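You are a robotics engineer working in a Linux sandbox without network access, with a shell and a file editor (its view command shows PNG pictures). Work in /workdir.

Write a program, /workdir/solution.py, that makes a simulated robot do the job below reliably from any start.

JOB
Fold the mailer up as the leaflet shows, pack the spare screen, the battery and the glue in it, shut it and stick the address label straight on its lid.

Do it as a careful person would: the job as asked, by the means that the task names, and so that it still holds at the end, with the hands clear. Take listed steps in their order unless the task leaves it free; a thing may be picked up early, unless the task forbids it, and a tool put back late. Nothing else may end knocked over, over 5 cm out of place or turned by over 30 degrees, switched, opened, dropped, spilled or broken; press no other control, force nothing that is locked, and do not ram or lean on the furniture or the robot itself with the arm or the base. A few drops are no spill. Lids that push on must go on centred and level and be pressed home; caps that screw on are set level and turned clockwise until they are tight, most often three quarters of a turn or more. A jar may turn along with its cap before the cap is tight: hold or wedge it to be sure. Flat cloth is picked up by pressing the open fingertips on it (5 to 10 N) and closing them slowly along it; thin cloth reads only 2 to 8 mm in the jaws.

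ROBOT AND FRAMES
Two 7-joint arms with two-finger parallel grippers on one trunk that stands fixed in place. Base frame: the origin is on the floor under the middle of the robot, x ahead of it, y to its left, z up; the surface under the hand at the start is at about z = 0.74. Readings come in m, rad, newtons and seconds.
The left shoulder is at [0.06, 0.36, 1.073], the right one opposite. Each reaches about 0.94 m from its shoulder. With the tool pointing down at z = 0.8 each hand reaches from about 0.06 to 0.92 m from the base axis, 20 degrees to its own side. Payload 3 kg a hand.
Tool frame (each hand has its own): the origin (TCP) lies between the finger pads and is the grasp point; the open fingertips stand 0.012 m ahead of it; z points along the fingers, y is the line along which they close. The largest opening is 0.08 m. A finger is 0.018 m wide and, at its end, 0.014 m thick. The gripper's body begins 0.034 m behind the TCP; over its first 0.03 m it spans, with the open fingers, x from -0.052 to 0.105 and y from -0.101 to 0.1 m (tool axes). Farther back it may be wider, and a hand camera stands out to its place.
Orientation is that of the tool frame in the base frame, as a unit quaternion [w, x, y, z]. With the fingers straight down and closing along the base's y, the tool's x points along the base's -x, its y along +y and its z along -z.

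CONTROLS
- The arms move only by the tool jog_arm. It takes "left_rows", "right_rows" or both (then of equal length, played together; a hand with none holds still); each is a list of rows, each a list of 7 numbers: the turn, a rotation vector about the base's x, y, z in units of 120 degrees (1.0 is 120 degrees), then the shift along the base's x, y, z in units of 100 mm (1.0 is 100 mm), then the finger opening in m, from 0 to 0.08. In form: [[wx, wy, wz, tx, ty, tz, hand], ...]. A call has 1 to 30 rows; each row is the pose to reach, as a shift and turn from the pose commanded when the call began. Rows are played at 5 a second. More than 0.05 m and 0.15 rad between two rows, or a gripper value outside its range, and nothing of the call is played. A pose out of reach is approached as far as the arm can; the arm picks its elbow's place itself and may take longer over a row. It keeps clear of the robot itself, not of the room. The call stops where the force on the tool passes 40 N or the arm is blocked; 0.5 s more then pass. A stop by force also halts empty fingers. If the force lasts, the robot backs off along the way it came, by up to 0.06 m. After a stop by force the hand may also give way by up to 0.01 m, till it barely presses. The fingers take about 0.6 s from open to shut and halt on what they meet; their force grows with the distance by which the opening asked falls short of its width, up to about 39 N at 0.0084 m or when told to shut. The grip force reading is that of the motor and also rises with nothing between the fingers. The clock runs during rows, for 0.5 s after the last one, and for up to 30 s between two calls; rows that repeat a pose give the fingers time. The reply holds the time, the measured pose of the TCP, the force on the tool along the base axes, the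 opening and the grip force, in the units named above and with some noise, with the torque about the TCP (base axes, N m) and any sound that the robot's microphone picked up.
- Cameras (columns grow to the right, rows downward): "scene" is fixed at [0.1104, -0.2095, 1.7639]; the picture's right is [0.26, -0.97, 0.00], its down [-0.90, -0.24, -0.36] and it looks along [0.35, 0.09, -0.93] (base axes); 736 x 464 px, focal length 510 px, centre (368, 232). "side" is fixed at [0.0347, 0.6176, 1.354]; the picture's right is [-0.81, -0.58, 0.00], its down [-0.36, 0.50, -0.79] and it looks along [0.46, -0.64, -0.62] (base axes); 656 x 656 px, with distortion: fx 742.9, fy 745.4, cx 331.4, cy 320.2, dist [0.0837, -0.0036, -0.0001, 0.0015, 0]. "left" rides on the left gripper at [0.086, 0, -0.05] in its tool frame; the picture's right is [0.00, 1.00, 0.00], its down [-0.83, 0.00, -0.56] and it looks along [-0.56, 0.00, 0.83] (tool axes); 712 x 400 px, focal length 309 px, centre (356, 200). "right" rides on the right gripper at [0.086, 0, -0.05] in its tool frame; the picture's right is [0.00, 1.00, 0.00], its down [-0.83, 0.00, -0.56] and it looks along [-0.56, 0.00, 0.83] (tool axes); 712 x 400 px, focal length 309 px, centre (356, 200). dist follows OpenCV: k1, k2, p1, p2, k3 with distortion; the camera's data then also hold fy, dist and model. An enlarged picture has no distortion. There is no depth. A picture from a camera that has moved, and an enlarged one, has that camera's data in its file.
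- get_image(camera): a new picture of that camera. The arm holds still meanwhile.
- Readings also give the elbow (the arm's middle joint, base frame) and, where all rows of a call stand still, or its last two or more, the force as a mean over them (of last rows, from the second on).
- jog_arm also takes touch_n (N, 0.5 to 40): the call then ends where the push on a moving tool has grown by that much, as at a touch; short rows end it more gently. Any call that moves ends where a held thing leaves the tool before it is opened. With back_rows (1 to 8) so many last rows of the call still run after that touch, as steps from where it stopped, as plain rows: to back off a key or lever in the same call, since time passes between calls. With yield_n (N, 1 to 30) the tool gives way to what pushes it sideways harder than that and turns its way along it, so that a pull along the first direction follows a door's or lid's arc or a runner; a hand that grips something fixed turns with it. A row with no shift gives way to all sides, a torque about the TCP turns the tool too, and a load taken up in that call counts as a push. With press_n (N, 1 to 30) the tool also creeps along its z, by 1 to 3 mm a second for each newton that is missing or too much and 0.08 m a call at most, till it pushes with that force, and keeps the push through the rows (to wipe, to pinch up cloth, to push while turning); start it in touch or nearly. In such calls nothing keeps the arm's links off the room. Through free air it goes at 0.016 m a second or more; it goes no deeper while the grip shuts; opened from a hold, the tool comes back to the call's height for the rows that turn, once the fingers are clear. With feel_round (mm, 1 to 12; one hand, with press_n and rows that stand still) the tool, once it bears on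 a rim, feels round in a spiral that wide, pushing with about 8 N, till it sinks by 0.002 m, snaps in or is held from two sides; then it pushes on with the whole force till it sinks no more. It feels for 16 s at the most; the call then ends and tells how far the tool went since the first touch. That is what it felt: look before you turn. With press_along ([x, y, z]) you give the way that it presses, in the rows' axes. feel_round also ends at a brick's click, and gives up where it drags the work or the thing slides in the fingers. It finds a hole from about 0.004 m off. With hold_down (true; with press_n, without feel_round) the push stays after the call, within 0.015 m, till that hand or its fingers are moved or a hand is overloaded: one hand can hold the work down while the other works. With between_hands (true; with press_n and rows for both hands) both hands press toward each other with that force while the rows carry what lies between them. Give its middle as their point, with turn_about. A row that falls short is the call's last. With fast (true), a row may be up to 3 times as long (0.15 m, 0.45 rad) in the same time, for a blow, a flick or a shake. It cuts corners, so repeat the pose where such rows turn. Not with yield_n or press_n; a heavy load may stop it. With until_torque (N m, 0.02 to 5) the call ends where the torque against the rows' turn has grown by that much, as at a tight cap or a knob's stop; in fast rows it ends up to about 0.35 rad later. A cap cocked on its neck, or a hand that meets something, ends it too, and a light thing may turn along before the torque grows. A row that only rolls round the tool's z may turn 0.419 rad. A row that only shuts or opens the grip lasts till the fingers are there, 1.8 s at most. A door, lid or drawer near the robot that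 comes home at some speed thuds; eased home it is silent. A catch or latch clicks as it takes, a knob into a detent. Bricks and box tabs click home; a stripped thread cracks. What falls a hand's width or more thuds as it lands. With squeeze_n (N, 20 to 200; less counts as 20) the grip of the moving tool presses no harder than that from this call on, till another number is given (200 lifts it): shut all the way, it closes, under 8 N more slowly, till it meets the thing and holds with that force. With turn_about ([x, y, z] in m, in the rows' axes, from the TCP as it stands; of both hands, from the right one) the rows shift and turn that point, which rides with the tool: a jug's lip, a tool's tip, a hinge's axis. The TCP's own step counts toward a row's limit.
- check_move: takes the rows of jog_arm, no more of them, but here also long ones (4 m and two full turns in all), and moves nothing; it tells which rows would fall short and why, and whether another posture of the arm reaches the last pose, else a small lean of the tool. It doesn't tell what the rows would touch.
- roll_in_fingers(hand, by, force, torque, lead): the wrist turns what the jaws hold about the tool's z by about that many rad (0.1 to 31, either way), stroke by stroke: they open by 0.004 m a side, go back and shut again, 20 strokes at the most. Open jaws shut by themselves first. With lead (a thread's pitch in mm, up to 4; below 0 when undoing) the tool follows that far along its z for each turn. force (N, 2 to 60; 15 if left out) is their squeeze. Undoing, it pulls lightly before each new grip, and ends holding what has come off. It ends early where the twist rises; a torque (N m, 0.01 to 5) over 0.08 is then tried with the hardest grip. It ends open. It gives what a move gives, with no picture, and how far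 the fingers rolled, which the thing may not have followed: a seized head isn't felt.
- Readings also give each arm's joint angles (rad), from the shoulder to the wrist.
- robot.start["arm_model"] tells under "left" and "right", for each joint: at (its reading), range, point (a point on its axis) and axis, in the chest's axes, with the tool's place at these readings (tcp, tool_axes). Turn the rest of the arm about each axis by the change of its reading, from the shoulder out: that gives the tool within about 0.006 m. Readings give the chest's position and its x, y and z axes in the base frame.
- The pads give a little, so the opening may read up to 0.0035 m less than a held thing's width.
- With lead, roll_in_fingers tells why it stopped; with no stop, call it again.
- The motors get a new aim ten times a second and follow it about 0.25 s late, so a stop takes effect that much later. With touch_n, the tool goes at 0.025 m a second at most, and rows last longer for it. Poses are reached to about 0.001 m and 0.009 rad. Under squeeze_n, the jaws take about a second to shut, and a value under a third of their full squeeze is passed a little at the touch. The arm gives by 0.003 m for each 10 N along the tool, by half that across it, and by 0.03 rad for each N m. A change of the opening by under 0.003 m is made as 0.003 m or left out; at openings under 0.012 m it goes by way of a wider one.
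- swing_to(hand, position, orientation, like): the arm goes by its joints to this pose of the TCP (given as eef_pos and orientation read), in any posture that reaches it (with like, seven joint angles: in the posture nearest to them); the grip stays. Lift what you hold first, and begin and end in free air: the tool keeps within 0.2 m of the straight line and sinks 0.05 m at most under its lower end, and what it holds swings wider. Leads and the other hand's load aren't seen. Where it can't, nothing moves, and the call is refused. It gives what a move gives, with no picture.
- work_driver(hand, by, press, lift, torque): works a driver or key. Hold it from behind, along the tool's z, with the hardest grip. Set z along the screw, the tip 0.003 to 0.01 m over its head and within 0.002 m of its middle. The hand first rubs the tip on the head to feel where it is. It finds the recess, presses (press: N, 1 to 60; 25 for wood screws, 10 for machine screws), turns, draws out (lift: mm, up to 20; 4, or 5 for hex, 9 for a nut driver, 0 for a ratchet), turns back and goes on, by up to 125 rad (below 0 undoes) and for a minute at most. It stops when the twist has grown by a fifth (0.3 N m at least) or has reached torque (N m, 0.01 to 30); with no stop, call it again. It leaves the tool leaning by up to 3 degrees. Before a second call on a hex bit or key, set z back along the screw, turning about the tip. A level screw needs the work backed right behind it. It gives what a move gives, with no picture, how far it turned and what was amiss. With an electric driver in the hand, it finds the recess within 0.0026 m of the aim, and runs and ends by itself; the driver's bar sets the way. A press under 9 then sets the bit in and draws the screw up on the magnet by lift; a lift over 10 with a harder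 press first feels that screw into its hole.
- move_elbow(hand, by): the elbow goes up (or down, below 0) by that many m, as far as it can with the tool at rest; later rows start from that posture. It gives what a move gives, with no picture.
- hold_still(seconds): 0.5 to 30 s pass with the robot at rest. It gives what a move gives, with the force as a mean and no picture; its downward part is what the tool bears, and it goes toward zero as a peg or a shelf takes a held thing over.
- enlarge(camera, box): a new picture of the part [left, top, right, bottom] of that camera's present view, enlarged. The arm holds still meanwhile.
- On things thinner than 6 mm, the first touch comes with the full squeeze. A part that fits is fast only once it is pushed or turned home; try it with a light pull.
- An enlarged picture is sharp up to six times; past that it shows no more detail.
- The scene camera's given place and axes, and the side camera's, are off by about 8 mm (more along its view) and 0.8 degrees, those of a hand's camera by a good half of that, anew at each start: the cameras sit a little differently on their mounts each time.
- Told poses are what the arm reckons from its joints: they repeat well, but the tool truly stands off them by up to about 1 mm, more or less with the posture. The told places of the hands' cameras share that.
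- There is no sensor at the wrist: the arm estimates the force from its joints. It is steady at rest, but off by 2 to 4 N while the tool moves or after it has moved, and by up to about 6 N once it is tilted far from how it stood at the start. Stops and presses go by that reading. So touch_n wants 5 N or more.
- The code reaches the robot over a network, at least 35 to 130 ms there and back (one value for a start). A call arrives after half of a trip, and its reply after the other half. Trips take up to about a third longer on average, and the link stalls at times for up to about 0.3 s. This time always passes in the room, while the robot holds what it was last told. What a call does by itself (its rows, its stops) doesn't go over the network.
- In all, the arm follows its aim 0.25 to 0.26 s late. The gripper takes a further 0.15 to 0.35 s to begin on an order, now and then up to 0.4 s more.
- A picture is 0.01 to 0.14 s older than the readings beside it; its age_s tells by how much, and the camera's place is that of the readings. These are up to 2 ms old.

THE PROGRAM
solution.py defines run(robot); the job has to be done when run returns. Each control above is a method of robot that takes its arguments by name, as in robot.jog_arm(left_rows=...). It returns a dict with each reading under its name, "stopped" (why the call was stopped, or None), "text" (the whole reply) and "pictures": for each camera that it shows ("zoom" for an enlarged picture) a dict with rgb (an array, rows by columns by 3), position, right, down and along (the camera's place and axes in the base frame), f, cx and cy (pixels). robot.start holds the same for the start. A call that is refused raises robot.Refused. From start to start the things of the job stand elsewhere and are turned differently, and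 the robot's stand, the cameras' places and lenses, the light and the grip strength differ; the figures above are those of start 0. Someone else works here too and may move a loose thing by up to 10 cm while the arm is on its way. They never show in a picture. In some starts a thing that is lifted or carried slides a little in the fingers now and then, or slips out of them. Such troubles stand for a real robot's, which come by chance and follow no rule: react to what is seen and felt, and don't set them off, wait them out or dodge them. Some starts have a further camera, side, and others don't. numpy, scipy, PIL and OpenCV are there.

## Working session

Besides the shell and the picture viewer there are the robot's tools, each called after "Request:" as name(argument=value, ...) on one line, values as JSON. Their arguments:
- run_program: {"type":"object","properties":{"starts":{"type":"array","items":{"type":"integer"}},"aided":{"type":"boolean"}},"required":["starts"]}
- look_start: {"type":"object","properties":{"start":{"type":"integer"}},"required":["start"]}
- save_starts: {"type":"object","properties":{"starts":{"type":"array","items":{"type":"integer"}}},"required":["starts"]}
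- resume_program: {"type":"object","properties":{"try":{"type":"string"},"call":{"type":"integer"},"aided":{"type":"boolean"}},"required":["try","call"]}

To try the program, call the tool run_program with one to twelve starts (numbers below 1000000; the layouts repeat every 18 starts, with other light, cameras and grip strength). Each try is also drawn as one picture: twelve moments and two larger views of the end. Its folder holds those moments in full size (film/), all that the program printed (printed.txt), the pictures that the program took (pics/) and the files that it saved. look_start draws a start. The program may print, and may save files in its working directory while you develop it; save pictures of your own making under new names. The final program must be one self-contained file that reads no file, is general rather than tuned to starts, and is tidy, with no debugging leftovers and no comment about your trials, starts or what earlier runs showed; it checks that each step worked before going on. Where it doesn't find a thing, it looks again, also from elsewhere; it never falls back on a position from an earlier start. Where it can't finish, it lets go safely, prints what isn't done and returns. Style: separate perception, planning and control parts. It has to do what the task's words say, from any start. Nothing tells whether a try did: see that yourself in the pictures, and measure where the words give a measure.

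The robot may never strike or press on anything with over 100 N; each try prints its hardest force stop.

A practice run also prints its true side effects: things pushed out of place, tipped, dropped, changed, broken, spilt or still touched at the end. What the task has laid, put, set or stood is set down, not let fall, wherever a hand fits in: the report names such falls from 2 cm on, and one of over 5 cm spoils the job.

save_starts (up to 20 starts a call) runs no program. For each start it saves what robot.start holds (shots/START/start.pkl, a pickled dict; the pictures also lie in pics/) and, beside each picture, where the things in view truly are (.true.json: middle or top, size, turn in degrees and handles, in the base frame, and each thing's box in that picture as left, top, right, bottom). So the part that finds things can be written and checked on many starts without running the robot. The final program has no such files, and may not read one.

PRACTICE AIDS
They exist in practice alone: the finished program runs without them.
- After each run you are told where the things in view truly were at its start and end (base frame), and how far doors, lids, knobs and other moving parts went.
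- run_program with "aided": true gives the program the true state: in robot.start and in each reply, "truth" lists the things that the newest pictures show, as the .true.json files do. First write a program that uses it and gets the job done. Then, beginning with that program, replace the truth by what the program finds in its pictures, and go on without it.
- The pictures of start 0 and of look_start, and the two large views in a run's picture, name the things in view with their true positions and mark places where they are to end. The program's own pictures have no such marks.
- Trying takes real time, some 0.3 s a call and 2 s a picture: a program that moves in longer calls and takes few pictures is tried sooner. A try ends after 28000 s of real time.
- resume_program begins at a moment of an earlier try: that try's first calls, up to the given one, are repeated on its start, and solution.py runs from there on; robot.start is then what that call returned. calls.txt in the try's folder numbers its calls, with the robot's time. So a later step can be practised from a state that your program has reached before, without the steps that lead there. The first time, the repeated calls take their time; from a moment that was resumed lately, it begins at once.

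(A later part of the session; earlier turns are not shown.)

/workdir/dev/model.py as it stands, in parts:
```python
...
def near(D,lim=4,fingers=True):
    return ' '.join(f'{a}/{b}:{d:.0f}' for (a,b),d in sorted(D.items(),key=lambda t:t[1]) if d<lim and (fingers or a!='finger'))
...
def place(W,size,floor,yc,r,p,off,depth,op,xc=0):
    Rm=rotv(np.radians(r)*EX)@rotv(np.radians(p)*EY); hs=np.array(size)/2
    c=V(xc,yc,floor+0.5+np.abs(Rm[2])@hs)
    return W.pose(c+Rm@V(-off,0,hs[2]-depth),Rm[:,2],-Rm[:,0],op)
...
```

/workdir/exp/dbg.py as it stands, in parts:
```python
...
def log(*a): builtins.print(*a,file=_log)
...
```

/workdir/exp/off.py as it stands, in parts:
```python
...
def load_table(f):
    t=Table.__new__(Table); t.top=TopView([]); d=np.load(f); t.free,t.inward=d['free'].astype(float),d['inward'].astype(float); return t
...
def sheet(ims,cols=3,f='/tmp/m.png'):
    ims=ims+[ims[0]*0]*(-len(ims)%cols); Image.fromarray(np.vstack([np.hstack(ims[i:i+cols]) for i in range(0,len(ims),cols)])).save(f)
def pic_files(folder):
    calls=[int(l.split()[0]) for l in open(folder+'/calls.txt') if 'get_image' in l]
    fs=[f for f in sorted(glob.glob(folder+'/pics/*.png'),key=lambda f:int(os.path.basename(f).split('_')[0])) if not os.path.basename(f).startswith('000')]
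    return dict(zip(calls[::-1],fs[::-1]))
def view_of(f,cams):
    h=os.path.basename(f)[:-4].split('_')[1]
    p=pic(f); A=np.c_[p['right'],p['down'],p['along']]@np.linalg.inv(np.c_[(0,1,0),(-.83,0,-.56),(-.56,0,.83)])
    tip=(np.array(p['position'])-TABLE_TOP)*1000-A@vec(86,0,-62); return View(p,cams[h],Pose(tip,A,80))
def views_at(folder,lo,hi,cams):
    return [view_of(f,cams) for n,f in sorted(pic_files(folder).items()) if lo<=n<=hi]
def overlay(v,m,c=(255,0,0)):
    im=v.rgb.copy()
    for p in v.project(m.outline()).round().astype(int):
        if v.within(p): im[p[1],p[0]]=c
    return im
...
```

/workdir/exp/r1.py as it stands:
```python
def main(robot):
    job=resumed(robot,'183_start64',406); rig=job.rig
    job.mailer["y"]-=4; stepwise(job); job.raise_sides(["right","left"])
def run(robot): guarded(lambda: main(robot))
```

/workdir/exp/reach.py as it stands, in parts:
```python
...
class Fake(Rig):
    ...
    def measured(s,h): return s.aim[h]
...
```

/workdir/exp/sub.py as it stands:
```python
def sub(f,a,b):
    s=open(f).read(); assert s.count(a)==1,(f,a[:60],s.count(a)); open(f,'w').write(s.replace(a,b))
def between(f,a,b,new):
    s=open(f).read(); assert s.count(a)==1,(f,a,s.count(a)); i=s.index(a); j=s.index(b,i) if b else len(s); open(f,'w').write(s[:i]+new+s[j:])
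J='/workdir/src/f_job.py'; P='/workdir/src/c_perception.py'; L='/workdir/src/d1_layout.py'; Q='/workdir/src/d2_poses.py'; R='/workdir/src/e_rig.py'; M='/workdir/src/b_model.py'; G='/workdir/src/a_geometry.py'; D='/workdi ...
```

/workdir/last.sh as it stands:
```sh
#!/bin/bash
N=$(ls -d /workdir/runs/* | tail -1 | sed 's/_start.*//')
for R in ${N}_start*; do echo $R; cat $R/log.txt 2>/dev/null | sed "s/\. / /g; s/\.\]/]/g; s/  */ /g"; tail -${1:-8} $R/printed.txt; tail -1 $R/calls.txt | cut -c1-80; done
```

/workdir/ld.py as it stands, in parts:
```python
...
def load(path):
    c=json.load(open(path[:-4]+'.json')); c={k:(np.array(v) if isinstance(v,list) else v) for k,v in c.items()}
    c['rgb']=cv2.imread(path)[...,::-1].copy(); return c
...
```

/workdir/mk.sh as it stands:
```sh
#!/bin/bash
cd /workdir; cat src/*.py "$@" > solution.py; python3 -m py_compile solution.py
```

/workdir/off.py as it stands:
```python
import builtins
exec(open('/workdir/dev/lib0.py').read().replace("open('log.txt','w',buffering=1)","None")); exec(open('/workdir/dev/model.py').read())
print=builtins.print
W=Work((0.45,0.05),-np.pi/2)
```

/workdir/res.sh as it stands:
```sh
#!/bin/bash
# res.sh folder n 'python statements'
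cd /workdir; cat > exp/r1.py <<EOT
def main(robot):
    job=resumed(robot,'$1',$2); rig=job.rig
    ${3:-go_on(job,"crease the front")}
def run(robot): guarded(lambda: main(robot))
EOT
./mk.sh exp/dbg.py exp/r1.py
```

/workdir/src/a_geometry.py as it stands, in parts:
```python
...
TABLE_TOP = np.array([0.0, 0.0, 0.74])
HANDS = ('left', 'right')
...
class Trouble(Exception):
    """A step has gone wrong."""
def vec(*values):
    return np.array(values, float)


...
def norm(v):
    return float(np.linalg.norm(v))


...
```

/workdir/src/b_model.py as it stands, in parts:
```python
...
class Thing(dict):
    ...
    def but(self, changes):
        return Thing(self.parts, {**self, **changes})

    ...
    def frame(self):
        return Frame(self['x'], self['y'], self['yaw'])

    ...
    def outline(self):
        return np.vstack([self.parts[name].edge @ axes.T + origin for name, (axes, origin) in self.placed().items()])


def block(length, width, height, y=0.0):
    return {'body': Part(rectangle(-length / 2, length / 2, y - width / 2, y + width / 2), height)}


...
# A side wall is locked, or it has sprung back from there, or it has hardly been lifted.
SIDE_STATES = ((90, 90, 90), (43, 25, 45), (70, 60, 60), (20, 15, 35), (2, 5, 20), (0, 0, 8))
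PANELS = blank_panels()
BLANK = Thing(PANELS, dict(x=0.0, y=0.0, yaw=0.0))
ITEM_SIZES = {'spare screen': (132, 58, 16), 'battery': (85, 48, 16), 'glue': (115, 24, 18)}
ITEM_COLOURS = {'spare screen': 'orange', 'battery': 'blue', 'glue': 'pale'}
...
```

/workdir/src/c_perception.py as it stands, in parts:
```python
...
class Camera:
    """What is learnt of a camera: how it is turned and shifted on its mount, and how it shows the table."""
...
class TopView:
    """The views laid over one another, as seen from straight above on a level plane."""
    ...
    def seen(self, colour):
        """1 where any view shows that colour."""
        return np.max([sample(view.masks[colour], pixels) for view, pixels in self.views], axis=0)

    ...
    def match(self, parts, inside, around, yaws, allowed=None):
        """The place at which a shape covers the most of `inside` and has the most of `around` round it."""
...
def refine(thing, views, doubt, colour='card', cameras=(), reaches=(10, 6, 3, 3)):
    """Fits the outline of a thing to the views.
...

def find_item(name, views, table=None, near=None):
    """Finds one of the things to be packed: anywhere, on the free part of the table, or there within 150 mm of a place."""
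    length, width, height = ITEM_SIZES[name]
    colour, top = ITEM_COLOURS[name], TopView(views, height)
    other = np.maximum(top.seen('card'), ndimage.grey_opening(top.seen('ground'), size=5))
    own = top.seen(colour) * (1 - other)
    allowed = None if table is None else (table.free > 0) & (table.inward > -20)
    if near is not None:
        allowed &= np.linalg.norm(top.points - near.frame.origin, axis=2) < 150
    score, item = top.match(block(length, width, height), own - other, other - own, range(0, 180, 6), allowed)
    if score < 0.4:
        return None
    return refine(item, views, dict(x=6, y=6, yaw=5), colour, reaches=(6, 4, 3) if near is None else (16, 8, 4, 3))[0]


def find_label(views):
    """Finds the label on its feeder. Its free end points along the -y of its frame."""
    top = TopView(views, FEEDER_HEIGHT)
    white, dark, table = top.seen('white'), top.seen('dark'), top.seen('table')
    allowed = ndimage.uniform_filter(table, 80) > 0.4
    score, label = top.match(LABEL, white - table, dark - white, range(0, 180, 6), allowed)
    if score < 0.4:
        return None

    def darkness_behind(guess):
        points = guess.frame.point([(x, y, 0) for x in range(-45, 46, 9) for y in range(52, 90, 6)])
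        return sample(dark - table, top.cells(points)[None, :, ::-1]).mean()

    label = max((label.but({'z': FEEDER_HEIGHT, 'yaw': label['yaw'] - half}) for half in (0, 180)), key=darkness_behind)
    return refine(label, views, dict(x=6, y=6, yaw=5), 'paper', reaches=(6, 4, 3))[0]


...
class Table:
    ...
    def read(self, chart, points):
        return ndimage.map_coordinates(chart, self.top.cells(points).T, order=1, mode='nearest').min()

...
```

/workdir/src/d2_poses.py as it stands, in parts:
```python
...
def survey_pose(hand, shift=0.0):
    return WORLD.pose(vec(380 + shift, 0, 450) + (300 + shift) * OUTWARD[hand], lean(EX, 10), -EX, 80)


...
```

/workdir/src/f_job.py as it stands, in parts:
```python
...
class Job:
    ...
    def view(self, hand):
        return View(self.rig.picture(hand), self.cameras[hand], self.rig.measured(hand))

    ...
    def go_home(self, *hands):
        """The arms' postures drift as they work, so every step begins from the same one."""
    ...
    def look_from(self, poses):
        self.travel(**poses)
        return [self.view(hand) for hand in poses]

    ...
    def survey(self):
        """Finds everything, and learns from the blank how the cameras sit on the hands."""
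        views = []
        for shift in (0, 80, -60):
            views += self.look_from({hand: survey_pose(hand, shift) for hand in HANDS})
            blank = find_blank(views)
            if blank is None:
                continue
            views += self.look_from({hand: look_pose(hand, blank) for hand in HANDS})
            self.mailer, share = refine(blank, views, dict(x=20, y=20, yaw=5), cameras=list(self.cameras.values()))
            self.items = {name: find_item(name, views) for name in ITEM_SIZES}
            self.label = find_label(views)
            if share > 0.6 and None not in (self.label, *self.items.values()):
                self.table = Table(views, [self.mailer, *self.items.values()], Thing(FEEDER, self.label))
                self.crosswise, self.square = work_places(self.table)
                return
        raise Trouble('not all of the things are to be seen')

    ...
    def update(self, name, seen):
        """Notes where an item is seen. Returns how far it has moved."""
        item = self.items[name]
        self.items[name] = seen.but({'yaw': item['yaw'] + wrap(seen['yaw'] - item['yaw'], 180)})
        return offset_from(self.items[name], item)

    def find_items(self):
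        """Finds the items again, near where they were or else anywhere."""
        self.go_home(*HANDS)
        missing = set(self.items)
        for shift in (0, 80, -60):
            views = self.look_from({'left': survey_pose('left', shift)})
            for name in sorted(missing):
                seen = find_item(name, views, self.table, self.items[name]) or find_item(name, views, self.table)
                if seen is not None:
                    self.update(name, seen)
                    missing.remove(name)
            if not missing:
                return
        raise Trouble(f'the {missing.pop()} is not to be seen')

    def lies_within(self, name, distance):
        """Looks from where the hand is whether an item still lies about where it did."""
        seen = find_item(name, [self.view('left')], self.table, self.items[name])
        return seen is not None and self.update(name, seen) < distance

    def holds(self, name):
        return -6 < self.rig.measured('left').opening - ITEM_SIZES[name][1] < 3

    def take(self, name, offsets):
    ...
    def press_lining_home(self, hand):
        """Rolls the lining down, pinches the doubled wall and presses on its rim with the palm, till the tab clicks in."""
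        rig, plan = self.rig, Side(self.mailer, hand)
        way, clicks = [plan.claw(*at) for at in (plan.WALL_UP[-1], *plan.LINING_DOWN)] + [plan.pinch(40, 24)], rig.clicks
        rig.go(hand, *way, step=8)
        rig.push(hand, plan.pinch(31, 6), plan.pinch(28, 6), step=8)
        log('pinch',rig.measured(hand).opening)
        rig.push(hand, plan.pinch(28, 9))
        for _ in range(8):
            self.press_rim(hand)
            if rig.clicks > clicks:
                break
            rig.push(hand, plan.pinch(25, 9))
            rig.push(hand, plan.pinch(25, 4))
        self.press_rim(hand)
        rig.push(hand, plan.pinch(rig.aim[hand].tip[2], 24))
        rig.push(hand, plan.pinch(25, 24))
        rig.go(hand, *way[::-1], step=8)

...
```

```bash
cd /workdir; ./last.sh 3 | cut -c1-200 | tail -15
```

```text
#408 l[249 -16 129] r[249 -16 129] F~87 B~90 box[-5 2 2]y-0t0 Lfe=91 Lbe=89 Liw=29 Riw=28 
#409 l[249 -16 44] r[249 -16 44] F~88 B~90 box[-5 2 2]y-0t0 Lfe=91 Lbe=89 Liw=29 Riw=28 Rfe=92 
#410 l[241 -16 10] r[241 -16 10] F~88 B~88 box[-5 2 2]y-0t0 Lfe=91 Lbe=89 Liw=29 Riw=28 Rfe=92 Rbe=82 
#411 l[241 -16 10] r[241 -16 10] F~88 B~88 box[-5 2 2]y-0t0 Lfe=91 Lbe=89 Liw=29 Riw=28 Rfe=92 Rbe=82 
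#412 l[228 -16 16] r[228 -16 16] F~89 B~88 box[-2 2 1]y-0t0 Lfe=91 Lbe=89 Liw=30 Riw=28 Rfe=92 Rbe=82 
#413 l[217 -16 28] r[217 -16 28] F~88 B~88 box[-1 3 1]y-0t0 Lfe=91 Lbe=89 Liw=37 Low=2 Riw=36 Ltop=2 Rfe=92 Rbe=82 
#414 l[203 -16 42] r[203 -16 42] F~89 B~88 box[-1 2 2]y-0t0 Lfe=91 Lbe=89 Liw=42 Low=6 Riw=43 Ltop=5 Rtop=4 Row=4 Rfe=92 Rbe=82 
#415 l[187 -16 55] r[187 -16 55] F~89 B~88 box[-1 2 2]y-0t0 Lfe=91 Lbe=89 Liw=52 Low=11 Riw=54 Ltop=8 Rtop=8 Row=8 Rfe=92 Rbe=82 
#416 l[175 -16 58] r[175 -16 58] F~89 B~88 box[0 2 2]y-0t0 Lfe=91 Lbe=89 Liw=62 Low=18 Riw=65 Ltop=11 Rtop=11 Row=14 Rfe=92 Rbe=82 
#417 l[159 -16 59] r[159 -16 59] F~89 B~88 box[0 2 1]y-0t0 Lfe=91 Lbe=89 Liw=70 Low=29 Riw=74 Ltop=12 Rtop=12 Row=27 Rfe=92 Rbe=82 
#418 l[130 -16 61] r[130 -16 61] F~90 B~87 box[0 2 1]y-0t0 Lfe=91 Lbe=89 Liw=81 Low=43 Riw=84 Ltop=12 Rtop=12 Row=40 Rfe=92 Rbe=82 
#419 l[104 -16 62] r[104 -16 62] F~88 B~86 box[0 3 1]y-0t0 Lfe=91 Lbe=89 Liw=87 Low=60 Riw=92 Ltop=12 Rtop=11 Row=54 Rfe=92 Rbe=84 
#420 l[ 87 -16 64] r[ 87 -16 64] F~88 B~86 box[-2 3 1]y-0t0 Lfe=91 Lbe=89 Liw=85 Low=73 Riw=89 Ltop=9 Rtop=9 Row=67 Rfe=92 Rbe=86 
#421 l[ 74 -16 65] r[ 74 -16 65] F~89 B~86 box[-2 3 1]y-0t0 Lfe=91 Lbe=90 Liw=71 Low=90 Riw=78 Ltop=6 Rtop=6 Row=85 Rfe=92 Rbe=89 
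421 867.4 s jog_arm
```

```bash
cd /workdir; python3 - <<'E'
exec(open('/workdir/exp/sub.py').read())
sub(M,"(20, 15, 35), (2, 5, 20), (0, 0, 8))","(20, 15, 35), (2, 5, 60), (2, 5, 20), (0, 0, 8))")
E
./res.sh 183_start64 537 '[job.expect_one_of([side_angles(h,*a) for a in SIDE_STATES]) for h in HANDS]; job.look(); job.achieve([s for s in job.steps() if "lock" in s.name][0])'
```

```text
(no output)
```

Request:
resume_program(try="183_start64", call=537, aided=true)

```text
start 64: the program ran to its end; ended at 1034 s after 11 calls; force stops 0; side effects: none; picture: runs/195_start64/film.png
truly, at the start (base frame, m): mailer middle [0.455, 0.001, 0.741], turned -151.0 degrees; spare screen middle [0.39, 0.249, 0.748], turned -26.0 degrees; mailer inside top [0.457, -0.002, 0.743], turned -151.0 degrees; battery middle [0.448, 0.439, 0.748], turned 153.0 degrees; glue middle [0.692, 0.268, 0.749], turned -177.0 degrees; address label middle [0.389, -0.336, 0.815], turned -65.0 degrees; mailer left lid wing middle [0.621, -0.092, 0.741], turned to 0.0 degrees (shut 90.0, open 0.0); mailer lid middle [0.533, -0.14, 0.741], turned to -0.0 degrees (shut 90.0, open 0.0); mailer tuck flap middle [0.569, -0.207, 0.741], turned to -0.0 degrees (shut 90.0, open 0.0); mailer leaflet middle [0.84, -0.047, 0.873], turned -86.0 degrees; mailer left back ear middle [0.587, -0.018, 0.741], turned to 0.0 degrees (shut 90.0, open 0.0); mailer back wall middle [0.495, -0.07, 0.741], turned to -0.0 degrees (shut 90.0, open 0.0); mailer right lid wing middle [0.444, -0.188, 0.741], turned to 0.0 degrees (shut 90.0, open 0.0); mailer left outer wall middle [0.562, 0.059, 0.741], turned to -0.0 degrees (shut 90.0, open 0.0); mailer right back ear middle [0.4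, -0.12, 0.741], turned to 0.0 degrees (shut 90.0, open 0.0); mailer left wall top middle [0.593, 0.077, 0.741], turned to -0.0 degrees (shut 90.0, open 0.0)
truly, at the end (base frame, m): mailer middle [0.482, 0.137, 0.741], turned -90.0 degrees; spare screen middle [0.62, 0.62, 0.748], turned 0.0 degrees; mailer inside top [0.486, 0.137, 0.743], turned -90.0 degrees; battery middle [0.441, 0.6, 0.748], turned -179.0 degrees; glue middle [0.642, 0.5, 0.749], turned -180.0 degrees; address label middle [0.389, -0.336, 0.815], turned -65.0 degrees; mailer tuck flap middle [0.516, 0.137, 0.929], turned to 10.3 degrees (shut 90.0, open 0.0); mailer left lid wing middle [0.527, 0.238, 0.853], turned to -0.0 degrees (shut 90.0, open 0.0); mailer lid middle [0.527, 0.137, 0.854], turned to 5.4 degrees (shut 90.0, open 0.0); mailer left wall top middle [0.481, 0.222, 0.806], turned to 91.4 degrees (shut 90.0, open 0.0); label feeder middle [0.426, -0.319, 0.777], turned -65.0 degrees; mailer left outer wall middle [0.481, 0.225, 0.774], turned to 89.6 degrees (shut 90.0, open 0.0); mailer left front ear middle [0.454, 0.222, 0.773], turned to 89.4 degrees (shut 90.0, open 0.0); mailer left inner wall middle [0.481, 0.218, 0.775], turned to 88.0 degrees (shut 90.0, open 0.0); mailer left back ear middle [0.509, 0.222, 0.773], turned to 89.4 degrees (shut 90.0, open 0.0); mailer right lid wing middle [0.528, 0.037, 0.853], turned to 0.0 degrees (shut 90.0, open 0.0)
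truly, parts that move: mailer left lid wing turns from 90 (shut) to 0 (open) degrees: 0 at the start, 0 to 0 on the way, -0 at the end; mailer lid turns from 90 (shut) to 0 (open) degrees: -0 at the start, -0 to 5.4 on the way, 5.4 at the end; mailer tuck flap turns from 90 (shut) to 0 (open) degrees: -0 at the start, -0 to 10.3 on the way, 10.3 at the end; mailer left back ear turns from 90 (shut) to 0 (open) degrees: 0 at the start, 0 to 89.4 on the way, 89.4 at the end; mailer back wall turns from 90 (shut) to 0 (open) degrees: -0 at the start, -0 to 89.6 on the way, 89.6 at the end; mailer right lid wing turns from 90 (shut) to 0 (open) degrees: 0 at the start, 0 to 0 on the way, 0 at the end; mailer left outer wall turns from 90 (shut) to 0 (open) degrees: -0 at the start, -0 to 90.5 on the way, 89.6 at the end; mailer right back ear turns from 90 (shut) to 0 (open) degrees: 0 at the start, 0 to 89.5 on the way, 89.4 at the end
```

```bash
cd /workdir; ./last.sh 3 | cut -c1-200 | head -30
```

```text
/workdir/runs/195_start64
#548 look 481,135,-90 s0.88 err -1,-2,-0 Low=90(90) Ltop=90(91) Liw=90(88) Row=89(90) Rtop=90(85) Riw=90(94) Rfe=96(89) |F4
548 1034.1 s jog_arm
```

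```bash
cd /workdir; ./res.sh 183_start64 406 '[(job.attempt(job.carry_by_tuck,job.square.but(dict(x=450,y=y,yaw=a))), job.look()) for y,a in ((230,-90),(310,-110))]; job.achieve([s for s in job.steps() if "lock" in s.name][0])'
```

```text
(no output)
```

Request:
resume_program(try="183_start64", call=406, aided=true)

```text
start 64: the program ran to its end; ended at 1022 s after 111 calls; force stops 0; side effects: none; picture: runs/196_start64/film.png
truly, at the start (base frame, m): mailer middle [0.455, 0.001, 0.741], turned -151.0 degrees; spare screen middle [0.39, 0.249, 0.748], turned -26.0 degrees; mailer inside top [0.457, -0.002, 0.743], turned -151.0 degrees; battery middle [0.448, 0.439, 0.748], turned 153.0 degrees; glue middle [0.692, 0.268, 0.749], turned -177.0 degrees; address label middle [0.389, -0.336, 0.815], turned -65.0 degrees; mailer left lid wing middle [0.621, -0.092, 0.741], turned to 0.0 degrees (shut 90.0, open 0.0); mailer lid middle [0.533, -0.14, 0.741], turned to -0.0 degrees (shut 90.0, open 0.0); mailer tuck flap middle [0.569, -0.207, 0.741], turned to -0.0 degrees (shut 90.0, open 0.0); mailer leaflet middle [0.84, -0.047, 0.873], turned -86.0 degrees; mailer left back ear middle [0.587, -0.018, 0.741], turned to 0.0 degrees (shut 90.0, open 0.0); mailer back wall middle [0.495, -0.07, 0.741], turned to -0.0 degrees (shut 90.0, open 0.0); mailer right lid wing middle [0.444, -0.188, 0.741], turned to 0.0 degrees (shut 90.0, open 0.0); mailer left outer wall middle [0.562, 0.059, 0.741], turned to -0.0 degrees (shut 90.0, open 0.0); mailer right back ear middle [0.4, -0.12, 0.741], turned to 0.0 degrees (shut 90.0, open 0.0); mailer left wall top middle [0.593, 0.077, 0.741], turned to -0.0 degrees (shut 90.0, open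 0.0)
truly, at the end (base frame, m): mailer middle [0.47, 0.142, 0.741], turned -90.0 degrees; spare screen middle [0.62, 0.62, 0.748], turned 0.0 degrees; mailer inside top [0.474, 0.142, 0.743], turned -90.0 degrees; battery middle [0.441, 0.6, 0.748], turned -179.0 degrees; glue middle [0.642, 0.5, 0.749], turned -180.0 degrees; address label middle [0.389, -0.336, 0.815], turned -65.0 degrees; mailer tuck flap middle [0.505, 0.142, 0.929], turned to 10.3 degrees (shut 90.0, open 0.0); mailer left lid wing middle [0.516, 0.242, 0.853], turned to -0.0 degrees (shut 90.0, open 0.0); mailer lid middle [0.516, 0.142, 0.854], turned to 5.2 degrees (shut 90.0, open 0.0); mailer left wall top middle [0.47, 0.227, 0.806], turned to 90.7 degrees (shut 90.0, open 0.0); label feeder middle [0.426, -0.319, 0.777], turned -65.0 degrees; mailer left outer wall middle [0.47, 0.23, 0.774], turned to 89.6 degrees (shut 90.0, open 0.0); mailer left inner wall middle [0.47, 0.223, 0.775], turned to 88.7 degrees (shut 90.0, open 0.0); mailer left front ear middle [0.442, 0.227, 0.773], turned to 89.4 degrees (shut 90.0, open 0.0); mailer left back ear middle [0.498, 0.227, 0.773], turned to 89.4 degrees (shut 90.0, open 0.0); mailer right lid wing middle [0.515, 0.041, 0.853], turned to 0.0 degrees (shut 90.0, open 0.0)
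truly, parts that move: mailer left lid wing turns from 90 (shut) to 0 (open) degrees: 0 at the start, 0 to 0 on the way, -0 at the end; mailer lid turns from 90 (shut) to 0 (open) degrees: -0 at the start, -0 to 5.9 on the way, 5.2 at the end; mailer tuck flap turns from 90 (shut) to 0 (open) degrees: -0 at the start, -0 to 10.3 on the way, 10.3 at the end; mailer left back ear turns from 90 (shut) to 0 (open) degrees: 0 at the start, 0 to 90 on the way, 89.4 at the end; mailer back wall turns from 90 (shut) to 0 (open) degrees: -0 at the start, -0 to 89.5 on the way, 85.3 at the end; mailer right lid wing turns from 90 (shut) to 0 (open) degrees: 0 at the start, 0 to 0 on the way, 0 at the end; mailer left outer wall turns from 90 (shut) to 0 (open) degrees: -0 at the start, -0 to 90.5 on the way, 89.6 at the end; mailer right back ear turns from 90 (shut) to 0 (open) degrees: 0 at the start, 0 to 90 on the way, 89.4 at the end
```

```bash
cd /workdir; ./last.sh 3 | cut -c1-200 | head -30
```

```text
/workdir/runs/196_start64
#407 carry_by_tuck
#426 look 446,229,-90 s0.92 err -2,-2,-0 Lbe=95(89) Rbe=92(82) |F5 gap(19, 'blade/l7#414')
#426 carry_by_tuck
#442 look 446,310,-110 s0.92 err -1,-2,0 Lbe=95(89) Rfe=97(92) Rbe=92(82) |F4
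#442 carry_by_tuck
#458 look 464,141,-90 s0.93 err -2,-1,-0 Lbe=95(89) Rfe=97(92) Rbe=92(82) |F4
#458 lock_sides
#458 raise_sides
#461 press_lining_home right
pinch 11.2
 #466 STOP stopped in row 2 (right hand): the held thing left the tool; the commanded pose is now the measured one
 #473 heard: click
rim 87/92
#483 press_lining_home left
pinch 10.0
 #494 STOP stopped in row 1 (left hand): the held thing left the tool; the commanded pose is now the measured one
 #495 STOP stopped in row 3 (left hand): the held thing left the tool; the commanded pose is now the measured one
 #496 heard: click
rim 91/89
#516 look 468,140,-90 s0.89 err -2,-2,-0 F=90 B=89 LID=6(5) Low=90(90) Ltop=90(91) Liw=90(89) Lbe=95(89) Row=90(90) Rtop=90(87) Riw=90(93) Rfe=97(89) |F32
516 1022.2 s jog_arm
```

```bash
cd /workdir; python3 - <<'E'
exec(open('/workdir/exp/sub.py').read())
sub(J,"""        log('pinch',rig.measured(hand).opening)
""","""        if rig.measured(hand).opening < 7:
            raise Trouble(f'the {hand} wall has not come up')
""")
E
./mk.sh exp/dbg.py; cat lds.py; head -12 runs/183_start63/log.txt | cut -c1-150;  head -12 runs/183_start68/log.txt | cut -c1-150
python3 - <<'E'
exec(open('/workdir/exp/off.py').read())
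ims=[]
for f,n in (('183_start63',28),('183_start68',49)):
    f='/workdir/runs/'+f; st=pickle.load(open(f+'/state7.pkl','rb')); t=load_table(f+'/table.npz')
    v=views_at(f,n-1,n,st['cameras'])[-1]
    top=TopView([v],18); other=np.maximum(top.seen('card'), ndimage.grey_opening(top.seen('ground'), size=5)); own=top.seen('pale')*(1-other)
    s,i=top.match(block(*ITEM_SIZES['glue']),own-other,other-own,range(0,180,6),(t.free>0)&(t.inward>-20)); print(s,i['x'],i['y'],i['yaw'])
    ims.append(overlay(v,i))
sheet(ims,2)
E
```

```text
import sys,os,pickle,glob,types
cwd=os.getcwd(); os.chdir('/tmp/w')
src=''.join(open(f).read() for f in sorted(glob.glob('/workdir/src/*.py')))+open('/workdir/exp/dbg.py').read()
exec(compile(src,'all','exec'),globals()); os.chdir(cwd)
survey [ 2. -1.  0.] [ 2. -1. -0.] [1. 0. 1.] [ 3. -0.  0.] [ 1. -2. -1.] places (540, 130, 26) (470, 20, 19)
#7 set_aside glue
#17 set_down glue
located #28 glue moved 118 err [-88.  79.  -0.]
#28 set_aside battery
#38 set_down battery
located #49 glue moved 5 err [-83.  79.  -0.]
#49 set_aside spare screen
#59 set_down spare screen
  #61 STOP stopped in row 4 (left hand): the force on the tool changed by as much as was asked; the commanded pose now lies on the row's line
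located #70 glue moved 3 err [-80.  79.  -0.]
located #70 spare screen moved 11 err [10.  3. -0.]
survey [-1. -0.  0.] [ 2.  2. -0.] [ 1.  2. -0.] [ 1.  2. -0.] [-1. -1.  1.] places (590, 10, 23) (470, 50, 27)
#7 set_aside spare screen
#17 set_down spare screen
#28 set_aside glue
#38 set_down glue
located #49 glue moved 337 err [ 103. -321.  -77.]
#59 look 448,106,-86 s0.97 err -1,-0,0  |F5
#59 carry_by_corners
#102 look 585,14,-2 s0.96 err -0,-0,-0  |F5
#102 crease_front
#118 look 585,10,-2 s0.96 err -0,-0,-0 F=17(15) |F21
#118 crease_tuck
0.5163472 1030.0 110.0 90
0.4962446 787.0 299.0 102
```

View /tmp/m.png

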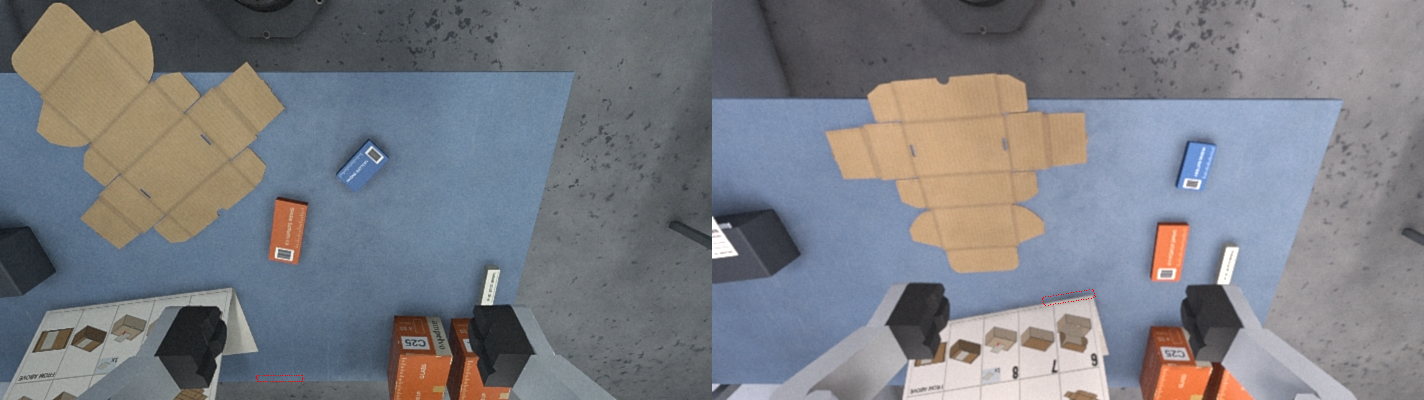

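```bash
cd /workdir; cat > exp/margins.py <<'E'
exec(open('/workdir/exp/off.py').read())
from multiprocessing import Pool
def scores(name,views,allowed):
    l,w,h=ITEM_SIZES[name]; top=TopView(views,h); other=np.maximum(top.seen('card'), ndimage.grey_opening(top.seen('ground'), size=5)); own=top.seen(ITEM_COLOURS[name])*(1-other)
    if allowed is None: allowed=np.ones(top.SHAPE,bool)
    s,i=top.match(block(l,w,h),own-other,other-own,range(0,180,6),allowed)
    s2,i2=top.match(block(l,w,h),own-other,other-own,range(0,180,12),allowed&(np.linalg.norm(top.points-i.frame.origin,axis=2)>75))
    return s,s2,i
def one(f):
    cv2.setNumThreads(1)
    F=pic_files(f); cams={h:Camera() for h in HANDS}
    if len(F)<4: return ''
    ns=sorted(F)[:4]; vs=[view_of(F[n],cams) for n in ns]; left=[v for n,v in zip(ns,vs) if 'left' in F[n]]
    out=os.path.basename(f).ljust(12)
    for name in ITEM_SIZES:
        out+=' |'+' '.join('%.0f/%.0f'%tuple(100*np.array(scores(name,V,None)[:2])) for V in (vs,left,left[:1]))
    return out
fs=[f for f in sorted(glob.glob('/workdir/runs/1[6-8]*_start*')) if os.path.exists(f+'/state7.pkl')]
with Pool(8) as p: print('\n'.join(p.map(one,fs)))
E
nproc; time python3 exp/margins.py
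```

```text
2
161_start10  |79/54 80/43 78/43 |56/35 76/34 76/28 |85/53 90/57 90/57
161_start3   |89/50 88/45 88/45 |69/35 83/33 84/29 |95/64 95/59 95/60
161_start4   |78/55 84/42 82/42 |45/40 70/33 70/30 |59/58 91/56 94/57
161_start6   |61/48 68/45 84/45 |40/36 75/38 75/29 |52/50 67/52 67/53
161_start7   |85/46 85/44 82/44 |50/40 82/31 82/31 |78/50 97/52 89/45
161_start8   |71/50 70/40 71/40 |47/36 77/35 79/29 |60/60 85/54 94/54
168_start10  |80/53 80/43 79/43 |55/36 76/34 76/28 |85/53 90/57 90/57
168_start29  |92/51 89/42 89/42 |78/32 85/32 85/32 |88/60 90/65 90/64
168_start30  |89/47 88/45 88/45 |65/39 79/33 79/31 |93/58 97/58 97/54
168_start32  |88/48 87/43 86/43 |84/32 86/32 86/30 |81/57 94/62 94/60
169_start28  |91/50 89/41 87/41 |68/37 82/34 82/31 |79/53 95/54 95/53
169_start33  |92/54 84/42 84/42 |63/30 72/34 80/31 |97/64 96/57 96/60
169_start34  |79/51 84/44 84/44 |62/40 82/32 82/31 |83/60 86/59 62/60
169_start35  |82/50 86/44 87/44 |82/38 82/33 82/29 |63/55 96/55 96/51
173_start35  |83/53 87/44 87/44 |81/39 82/34 82/29 |62/56 96/55 96/50
175_start39  |89/52 87/45 88/45 |45/33 72/30 86/29 |98/60 96/65 96/55
175_start42  |91/44 90/44 87/44 |77/35 70/34 70/32 |95/60 93/60 91/53
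175_start49  |94/47 88/42 83/42 |66/33 78/32 78/32 |88/66 94/57 91/54
175_start52  |89/49 83/42 83/42 |72/36 76/31 76/31 |85/55 84/56 64/56
179_start54  |81/51 92/43 88/43 |62/41 81/36 81/30 |57/54 95/53 95/52
179_start55  |92/45 90/44 79/44 |75/33 77/31 77/32 |97/54 94/54 94/47
179_start56  |88/47 86/40 86/40 |77/39 83/33 78/29 |86/59 99/55 99/56
179_start58  |87/51 88/43 84/43 |55/40 79/33 79/32 |79/54 83/52 94/53
179_start59  |84/50 83/46 83/46 |41/37 84/34 84/33 |72/58 85/58 85/56
179_start61  |96/45 84/46 83/46 |79/35 75/31 75/31 |93/52 92/54 89/44
183_start63  |94/50 92/45 86/45 |80/38 77/34 77/32 |94/48 87/52 87/47
183_start64  |92/53 85/42 86/42 |86/36 80/35 80/28 |94/57 90/54 90/51
183_start66  |84/50 87/46 87/46 |72/36 79/33 79/29 |58/54 99/54 99/53
183_start68  |89/47 86/40 85/40 |64/35 82/33 82/31 |90/60 93/61 93/59
183_start69  |86/56 83/47 83/47 |76/34 85/33 82/31 |66/59 95/60 95/67
real	2m17.694s
user	4m26.851s
sys	0m2.740s
```

```bash
cd /workdir; cat > exp/margins2.py <<'E'
exec(open('/workdir/exp/off.py').read())
from multiprocessing import Pool
def scores(name,views,allowed,k):
    l,w,h=ITEM_SIZES[name]; top=TopView(views,h); other=np.maximum(top.seen('card'), ndimage.grey_opening(top.seen('ground'), size=5)); own=top.seen(ITEM_COLOURS[name])*(1-other)
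    if allowed is None: allowed=np.ones(top.SHAPE,bool)
    s,i=top.match(block(l,w,h),own-other,other-k*own,range(0,180,6),allowed)
    s2,i2=top.match(block(l,w,h),own-other,other-k*own,range(0,180,12),allowed&(np.linalg.norm(top.points-i.frame.origin,axis=2)>75))
    return s,s2,i,i2
def one(f):
    cv2.setNumThreads(1)
    F=pic_files(f); cams={h:Camera() for h in HANDS}
    if len(F)<4: return ''
    ns=sorted(F)[:4]; vs=[view_of(F[n],cams) for n in ns]; left=[v for n,v in zip(ns,vs) if 'left' in F[n]]
    out=os.path.basename(f).ljust(12)
    for k in (2,3):
        r=scores('glue',left,None,k); out+=' | %.0f/%.0f at %.0f,%.0f'%(100*r[0],100*r[1],r[3]['x'],r[3]['y'])
    return out
fs=[f for f in sorted(glob.glob('/workdir/runs/1[6-8]*_start*')) if os.path.exists(f+'/state7.pkl')]
with Pool(2) as p: print('\n'.join(p.map(one,fs)))
E
time python3 exp/margins2.py
```

```text
161_start10  | 90/44 at 916,-358 | 90/33 at 916,-358
161_start3   | 95/42 at 922,155 | 95/33 at 919,386
161_start4   | 91/36 at 868,59 | 91/28 at 865,-514
161_start6   | 66/37 at 694,-526 | 66/34 at 916,443
161_start7   | 97/35 at 655,-541 | 97/34 at 862,380
161_start8   | 85/38 at 382,-580 | 85/33 at 931,416
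168_start10  | 90/44 at 913,-355 | 90/32 at 913,-355
168_start29  | 90/57 at 1003,176 | 90/48 at 1003,176
168_start30  | 97/54 at 841,-265 | 97/49 at 841,-265
168_start32  | 94/45 at 823,353 | 94/28 at 571,380
169_start28  | 95/49 at 901,-331 | 95/45 at 901,-331
169_start33  | 96/39 at 601,-415 | 96/30 at 763,221
169_start34  | 82/40 at 880,152 | 78/34 at 922,497
169_start35  | 96/38 at 751,-526 | 96/30 at 931,500
173_start35  | 96/37 at 754,-523 | 96/28 at 547,227
175_start39  | 96/62 at 523,-592 | 96/59 at 523,-592
175_start42  | 92/42 at 832,176 | 92/31 at 916,431
175_start49  | 94/37 at 811,221 | 94/31 at 451,245
175_start52  | 84/37 at 826,-262 | 84/32 at 904,482
179_start54  | 95/33 at 988,416 | 95/33 at 988,416
179_start55  | 94/46 at 499,-616 | 94/38 at 499,-616
179_start56  | 99/39 at 1039,-208 | 99/32 at 985,491
179_start58  | 82/38 at 856,434 | 82/38 at 856,434
179_start59  | 85/52 at 856,-289 | 84/49 at 856,-289
179_start61  | 92/35 at 841,-22 | 92/33 at 859,512
183_start63  | 87/38 at 1036,101 | 87/33 at 871,488
183_start64  | 89/37 at 352,-451 | 88/31 at 1012,-460
183_start66  | 99/45 at 817,-250 | 99/40 at 817,-250
183_start68  | 92/44 at 820,353 | 92/30 at 121,320
183_start69  | 95/42 at 934,209 | 95/31 at 598,530
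real	0m36.226s
user	1m5.416s
sys	0m0.799s
```

```bash
cd /workdir; python3 - <<'E'
exec(open('/workdir/exp/sub.py').read())
between(P,"def find_item(","def find_label(",'''def find_item(name, views, table=None, near=None, least=0.6):
    """Finds one of the things to be packed: anywhere, on the free part of the table, or there within 150 mm of a place.

    Much else is pale too, so that colour counts the more against a match where it runs on past the outline.
    """
    length, width, height = ITEM_SIZES[name]
    colour, top = ITEM_COLOURS[name], TopView(views, height)
    other = np.maximum(top.seen('card'), ndimage.grey_opening(top.seen('ground'), size=5))
    own = top.seen(colour) * (1 - other)
    allowed = None if table is None else (table.free > 0) & (table.inward > -20)
    if near is not None:
        allowed &= np.linalg.norm(top.points - near.frame.origin, axis=2) < 150
    around = other - own * (3 if colour == 'pale' else 1)
    score, item = top.match(block(length, width, height), own - other, around, range(0, 180, 6), allowed)
    if score < least:
        return None
    return refine(item, views, dict(x=6, y=6, yaw=5), colour, reaches=(6, 4, 3) if near is None else (16, 8, 4, 3))[0]


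''')
sub(J,"self.items = {name: find_item(name, views) for name in ITEM_SIZES}","left_views = [view for view in views if view.camera is self.cameras['left']]\n            self.items = {name: find_item(name, left_views) for name in ITEM_SIZES}")
between(J,"    def find_items(self):","    def holds(self, name):",'''    def find_items(self):
        """Finds the items again, near where they were. Only when three views have not shown that, anywhere."""
        self.go_home(*HANDS)
        missing, views = set(self.items), []
        for shift in (0, 80, -60):
            views += self.look_from({'left': survey_pose('left', shift)})
            for name in sorted(missing):
                seen = find_item(name, views, self.table, self.items[name])
                if seen is None and len(views) == 3:
                    seen = find_item(name, views, self.table, least=0.5)
                if seen is not None:
                    self.update(name, seen)
                    missing.remove(name)
            if not missing:
                return
        raise Trouble(f'the {missing.pop()} is not to be seen')

    def lies_within(self, name, distance):
        """Looks from where the hand is whether an item still lies about where it did."""
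        seen = find_item(name, [self.view('left')], self.table, self.items[name], least=0.4)
        return seen is not None and self.update(name, seen) < distance

''')
E
cat > exp/margins3.py <<'E'
exec(open('/workdir/exp/off.py').read())
from multiprocessing import Pool
_match=TopView.match; S=[]
def match(*a):
    r=_match(*a); S.append(r[0]); return r
TopView.match=match
def one(f):
    cv2.setNumThreads(1)
    F=pic_files(f); st=pickle.load(open(f+'/state7.pkl','rb')); t=load_table(f+'/table.npz'); out=os.path.basename(f).ljust(12); far=[]
    for n,p in sorted(F.items()):
        if 'left' not in p or n<8: continue
        d=json.load(open(p[:-3]+'json')); pos=(np.array(d['position'])-TABLE_TOP)*1000
        if pos[2]<260 and pos[1]>150 and pos[2]>100 and n<max(F)-45:
            v=view_of(p,st['cameras']); A=v.axes@np.linalg.inv(np.c_[(0,1,0),(-.83,0,-.56),(-.56,0,.83)]); tip=pos-A@vec(86,0,-62); near=BLANK.but(dict(x=tip[0],y=tip[1])); r=[]
            for name in ITEM_SIZES:
                i=find_item(name,[v],t,near,0.2)
                if i and norm(i.frame.origin[:2]-tip[:2])<80: r.append((S[-1],name[0]))
            out+=' %s%.0f'%(max(r)[1],100*max(r)[0]) if r else ' -'
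    return out
fs=[f for f in sorted(glob.glob('/workdir/runs/1[78]*_start*')) if os.path.exists(f+'/state7.pkl') and '183_start63' not in f]
with Pool(2) as p: print('\n'.join(p.map(one,fs)))
E
time python3 exp/margins3.py
```

```text
173_start35  s79 s76 s78 s77 s77 b83 b81 b87 g89 s85 s85 b88 b86 g87 g85
175_start39  g91 g86 s77 s76 b81 b84 b62 b78 s77 s71 b80 b78 g87 g87
175_start42  b77 b79 g90 g86 s85 s83 b78 b80 g99 g94
175_start49  b85 b84 s86 s85 g92 g87 s87 s83 b80 b79 g91 g88
175_start52  b84 b83 s80 s80 g92 g84 s86 s84 s87 s86 b82 b82 g93 g89
179_start54  b83 b84 g87 g85 s80 s72 b82 b83 g87 g85 g90 g85
179_start55  b85 b85 g90 g88 s82 s81 s77 s70 b83 b81 g96 g94
179_start56  g89 g89 s81 s80 b80 b81 s87 s83 b81 b80 g98 g90
179_start58  b86 b86 s79 s80 s82 s84 g91 g91 s88 s85 b83 b81 g99 g91
179_start59  b87 b85 s82 s81 s87 s83 b84 b81 g90 g88
179_start61  b82 b83 b73 b73 s80 s79 s84 s84 b82 b83 g88 g84
183_start64  b80 b80 g88 g85 s78 s76
183_start66  b83 b85 b83 b84 g94 g93 s79 s80 s86 s82 b83 b83 g92 g87
183_start68  s81 s81 g65 g75 s86 s84 b77 b79 - - - - - - - - - - - - - - - - - - - -
183_start69  g89 g88 b80 b80 s87 s87 b82 b81 g90 g87
real	3m34.114s
user	6m1.119s
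sys	0m1.440s
```

```bash
cd /workdir; python3 - <<'E'
exec(open('/workdir/exp/sub.py').read())
sub(P,"near=None, least=0.6):","near=None, least=0.55):")
sub(J,"find_item(name, views, self.table, least=0.5)","find_item(name, views, self.table)")
E
./mk.sh exp/dbg.py
```

```text
(no output)
```

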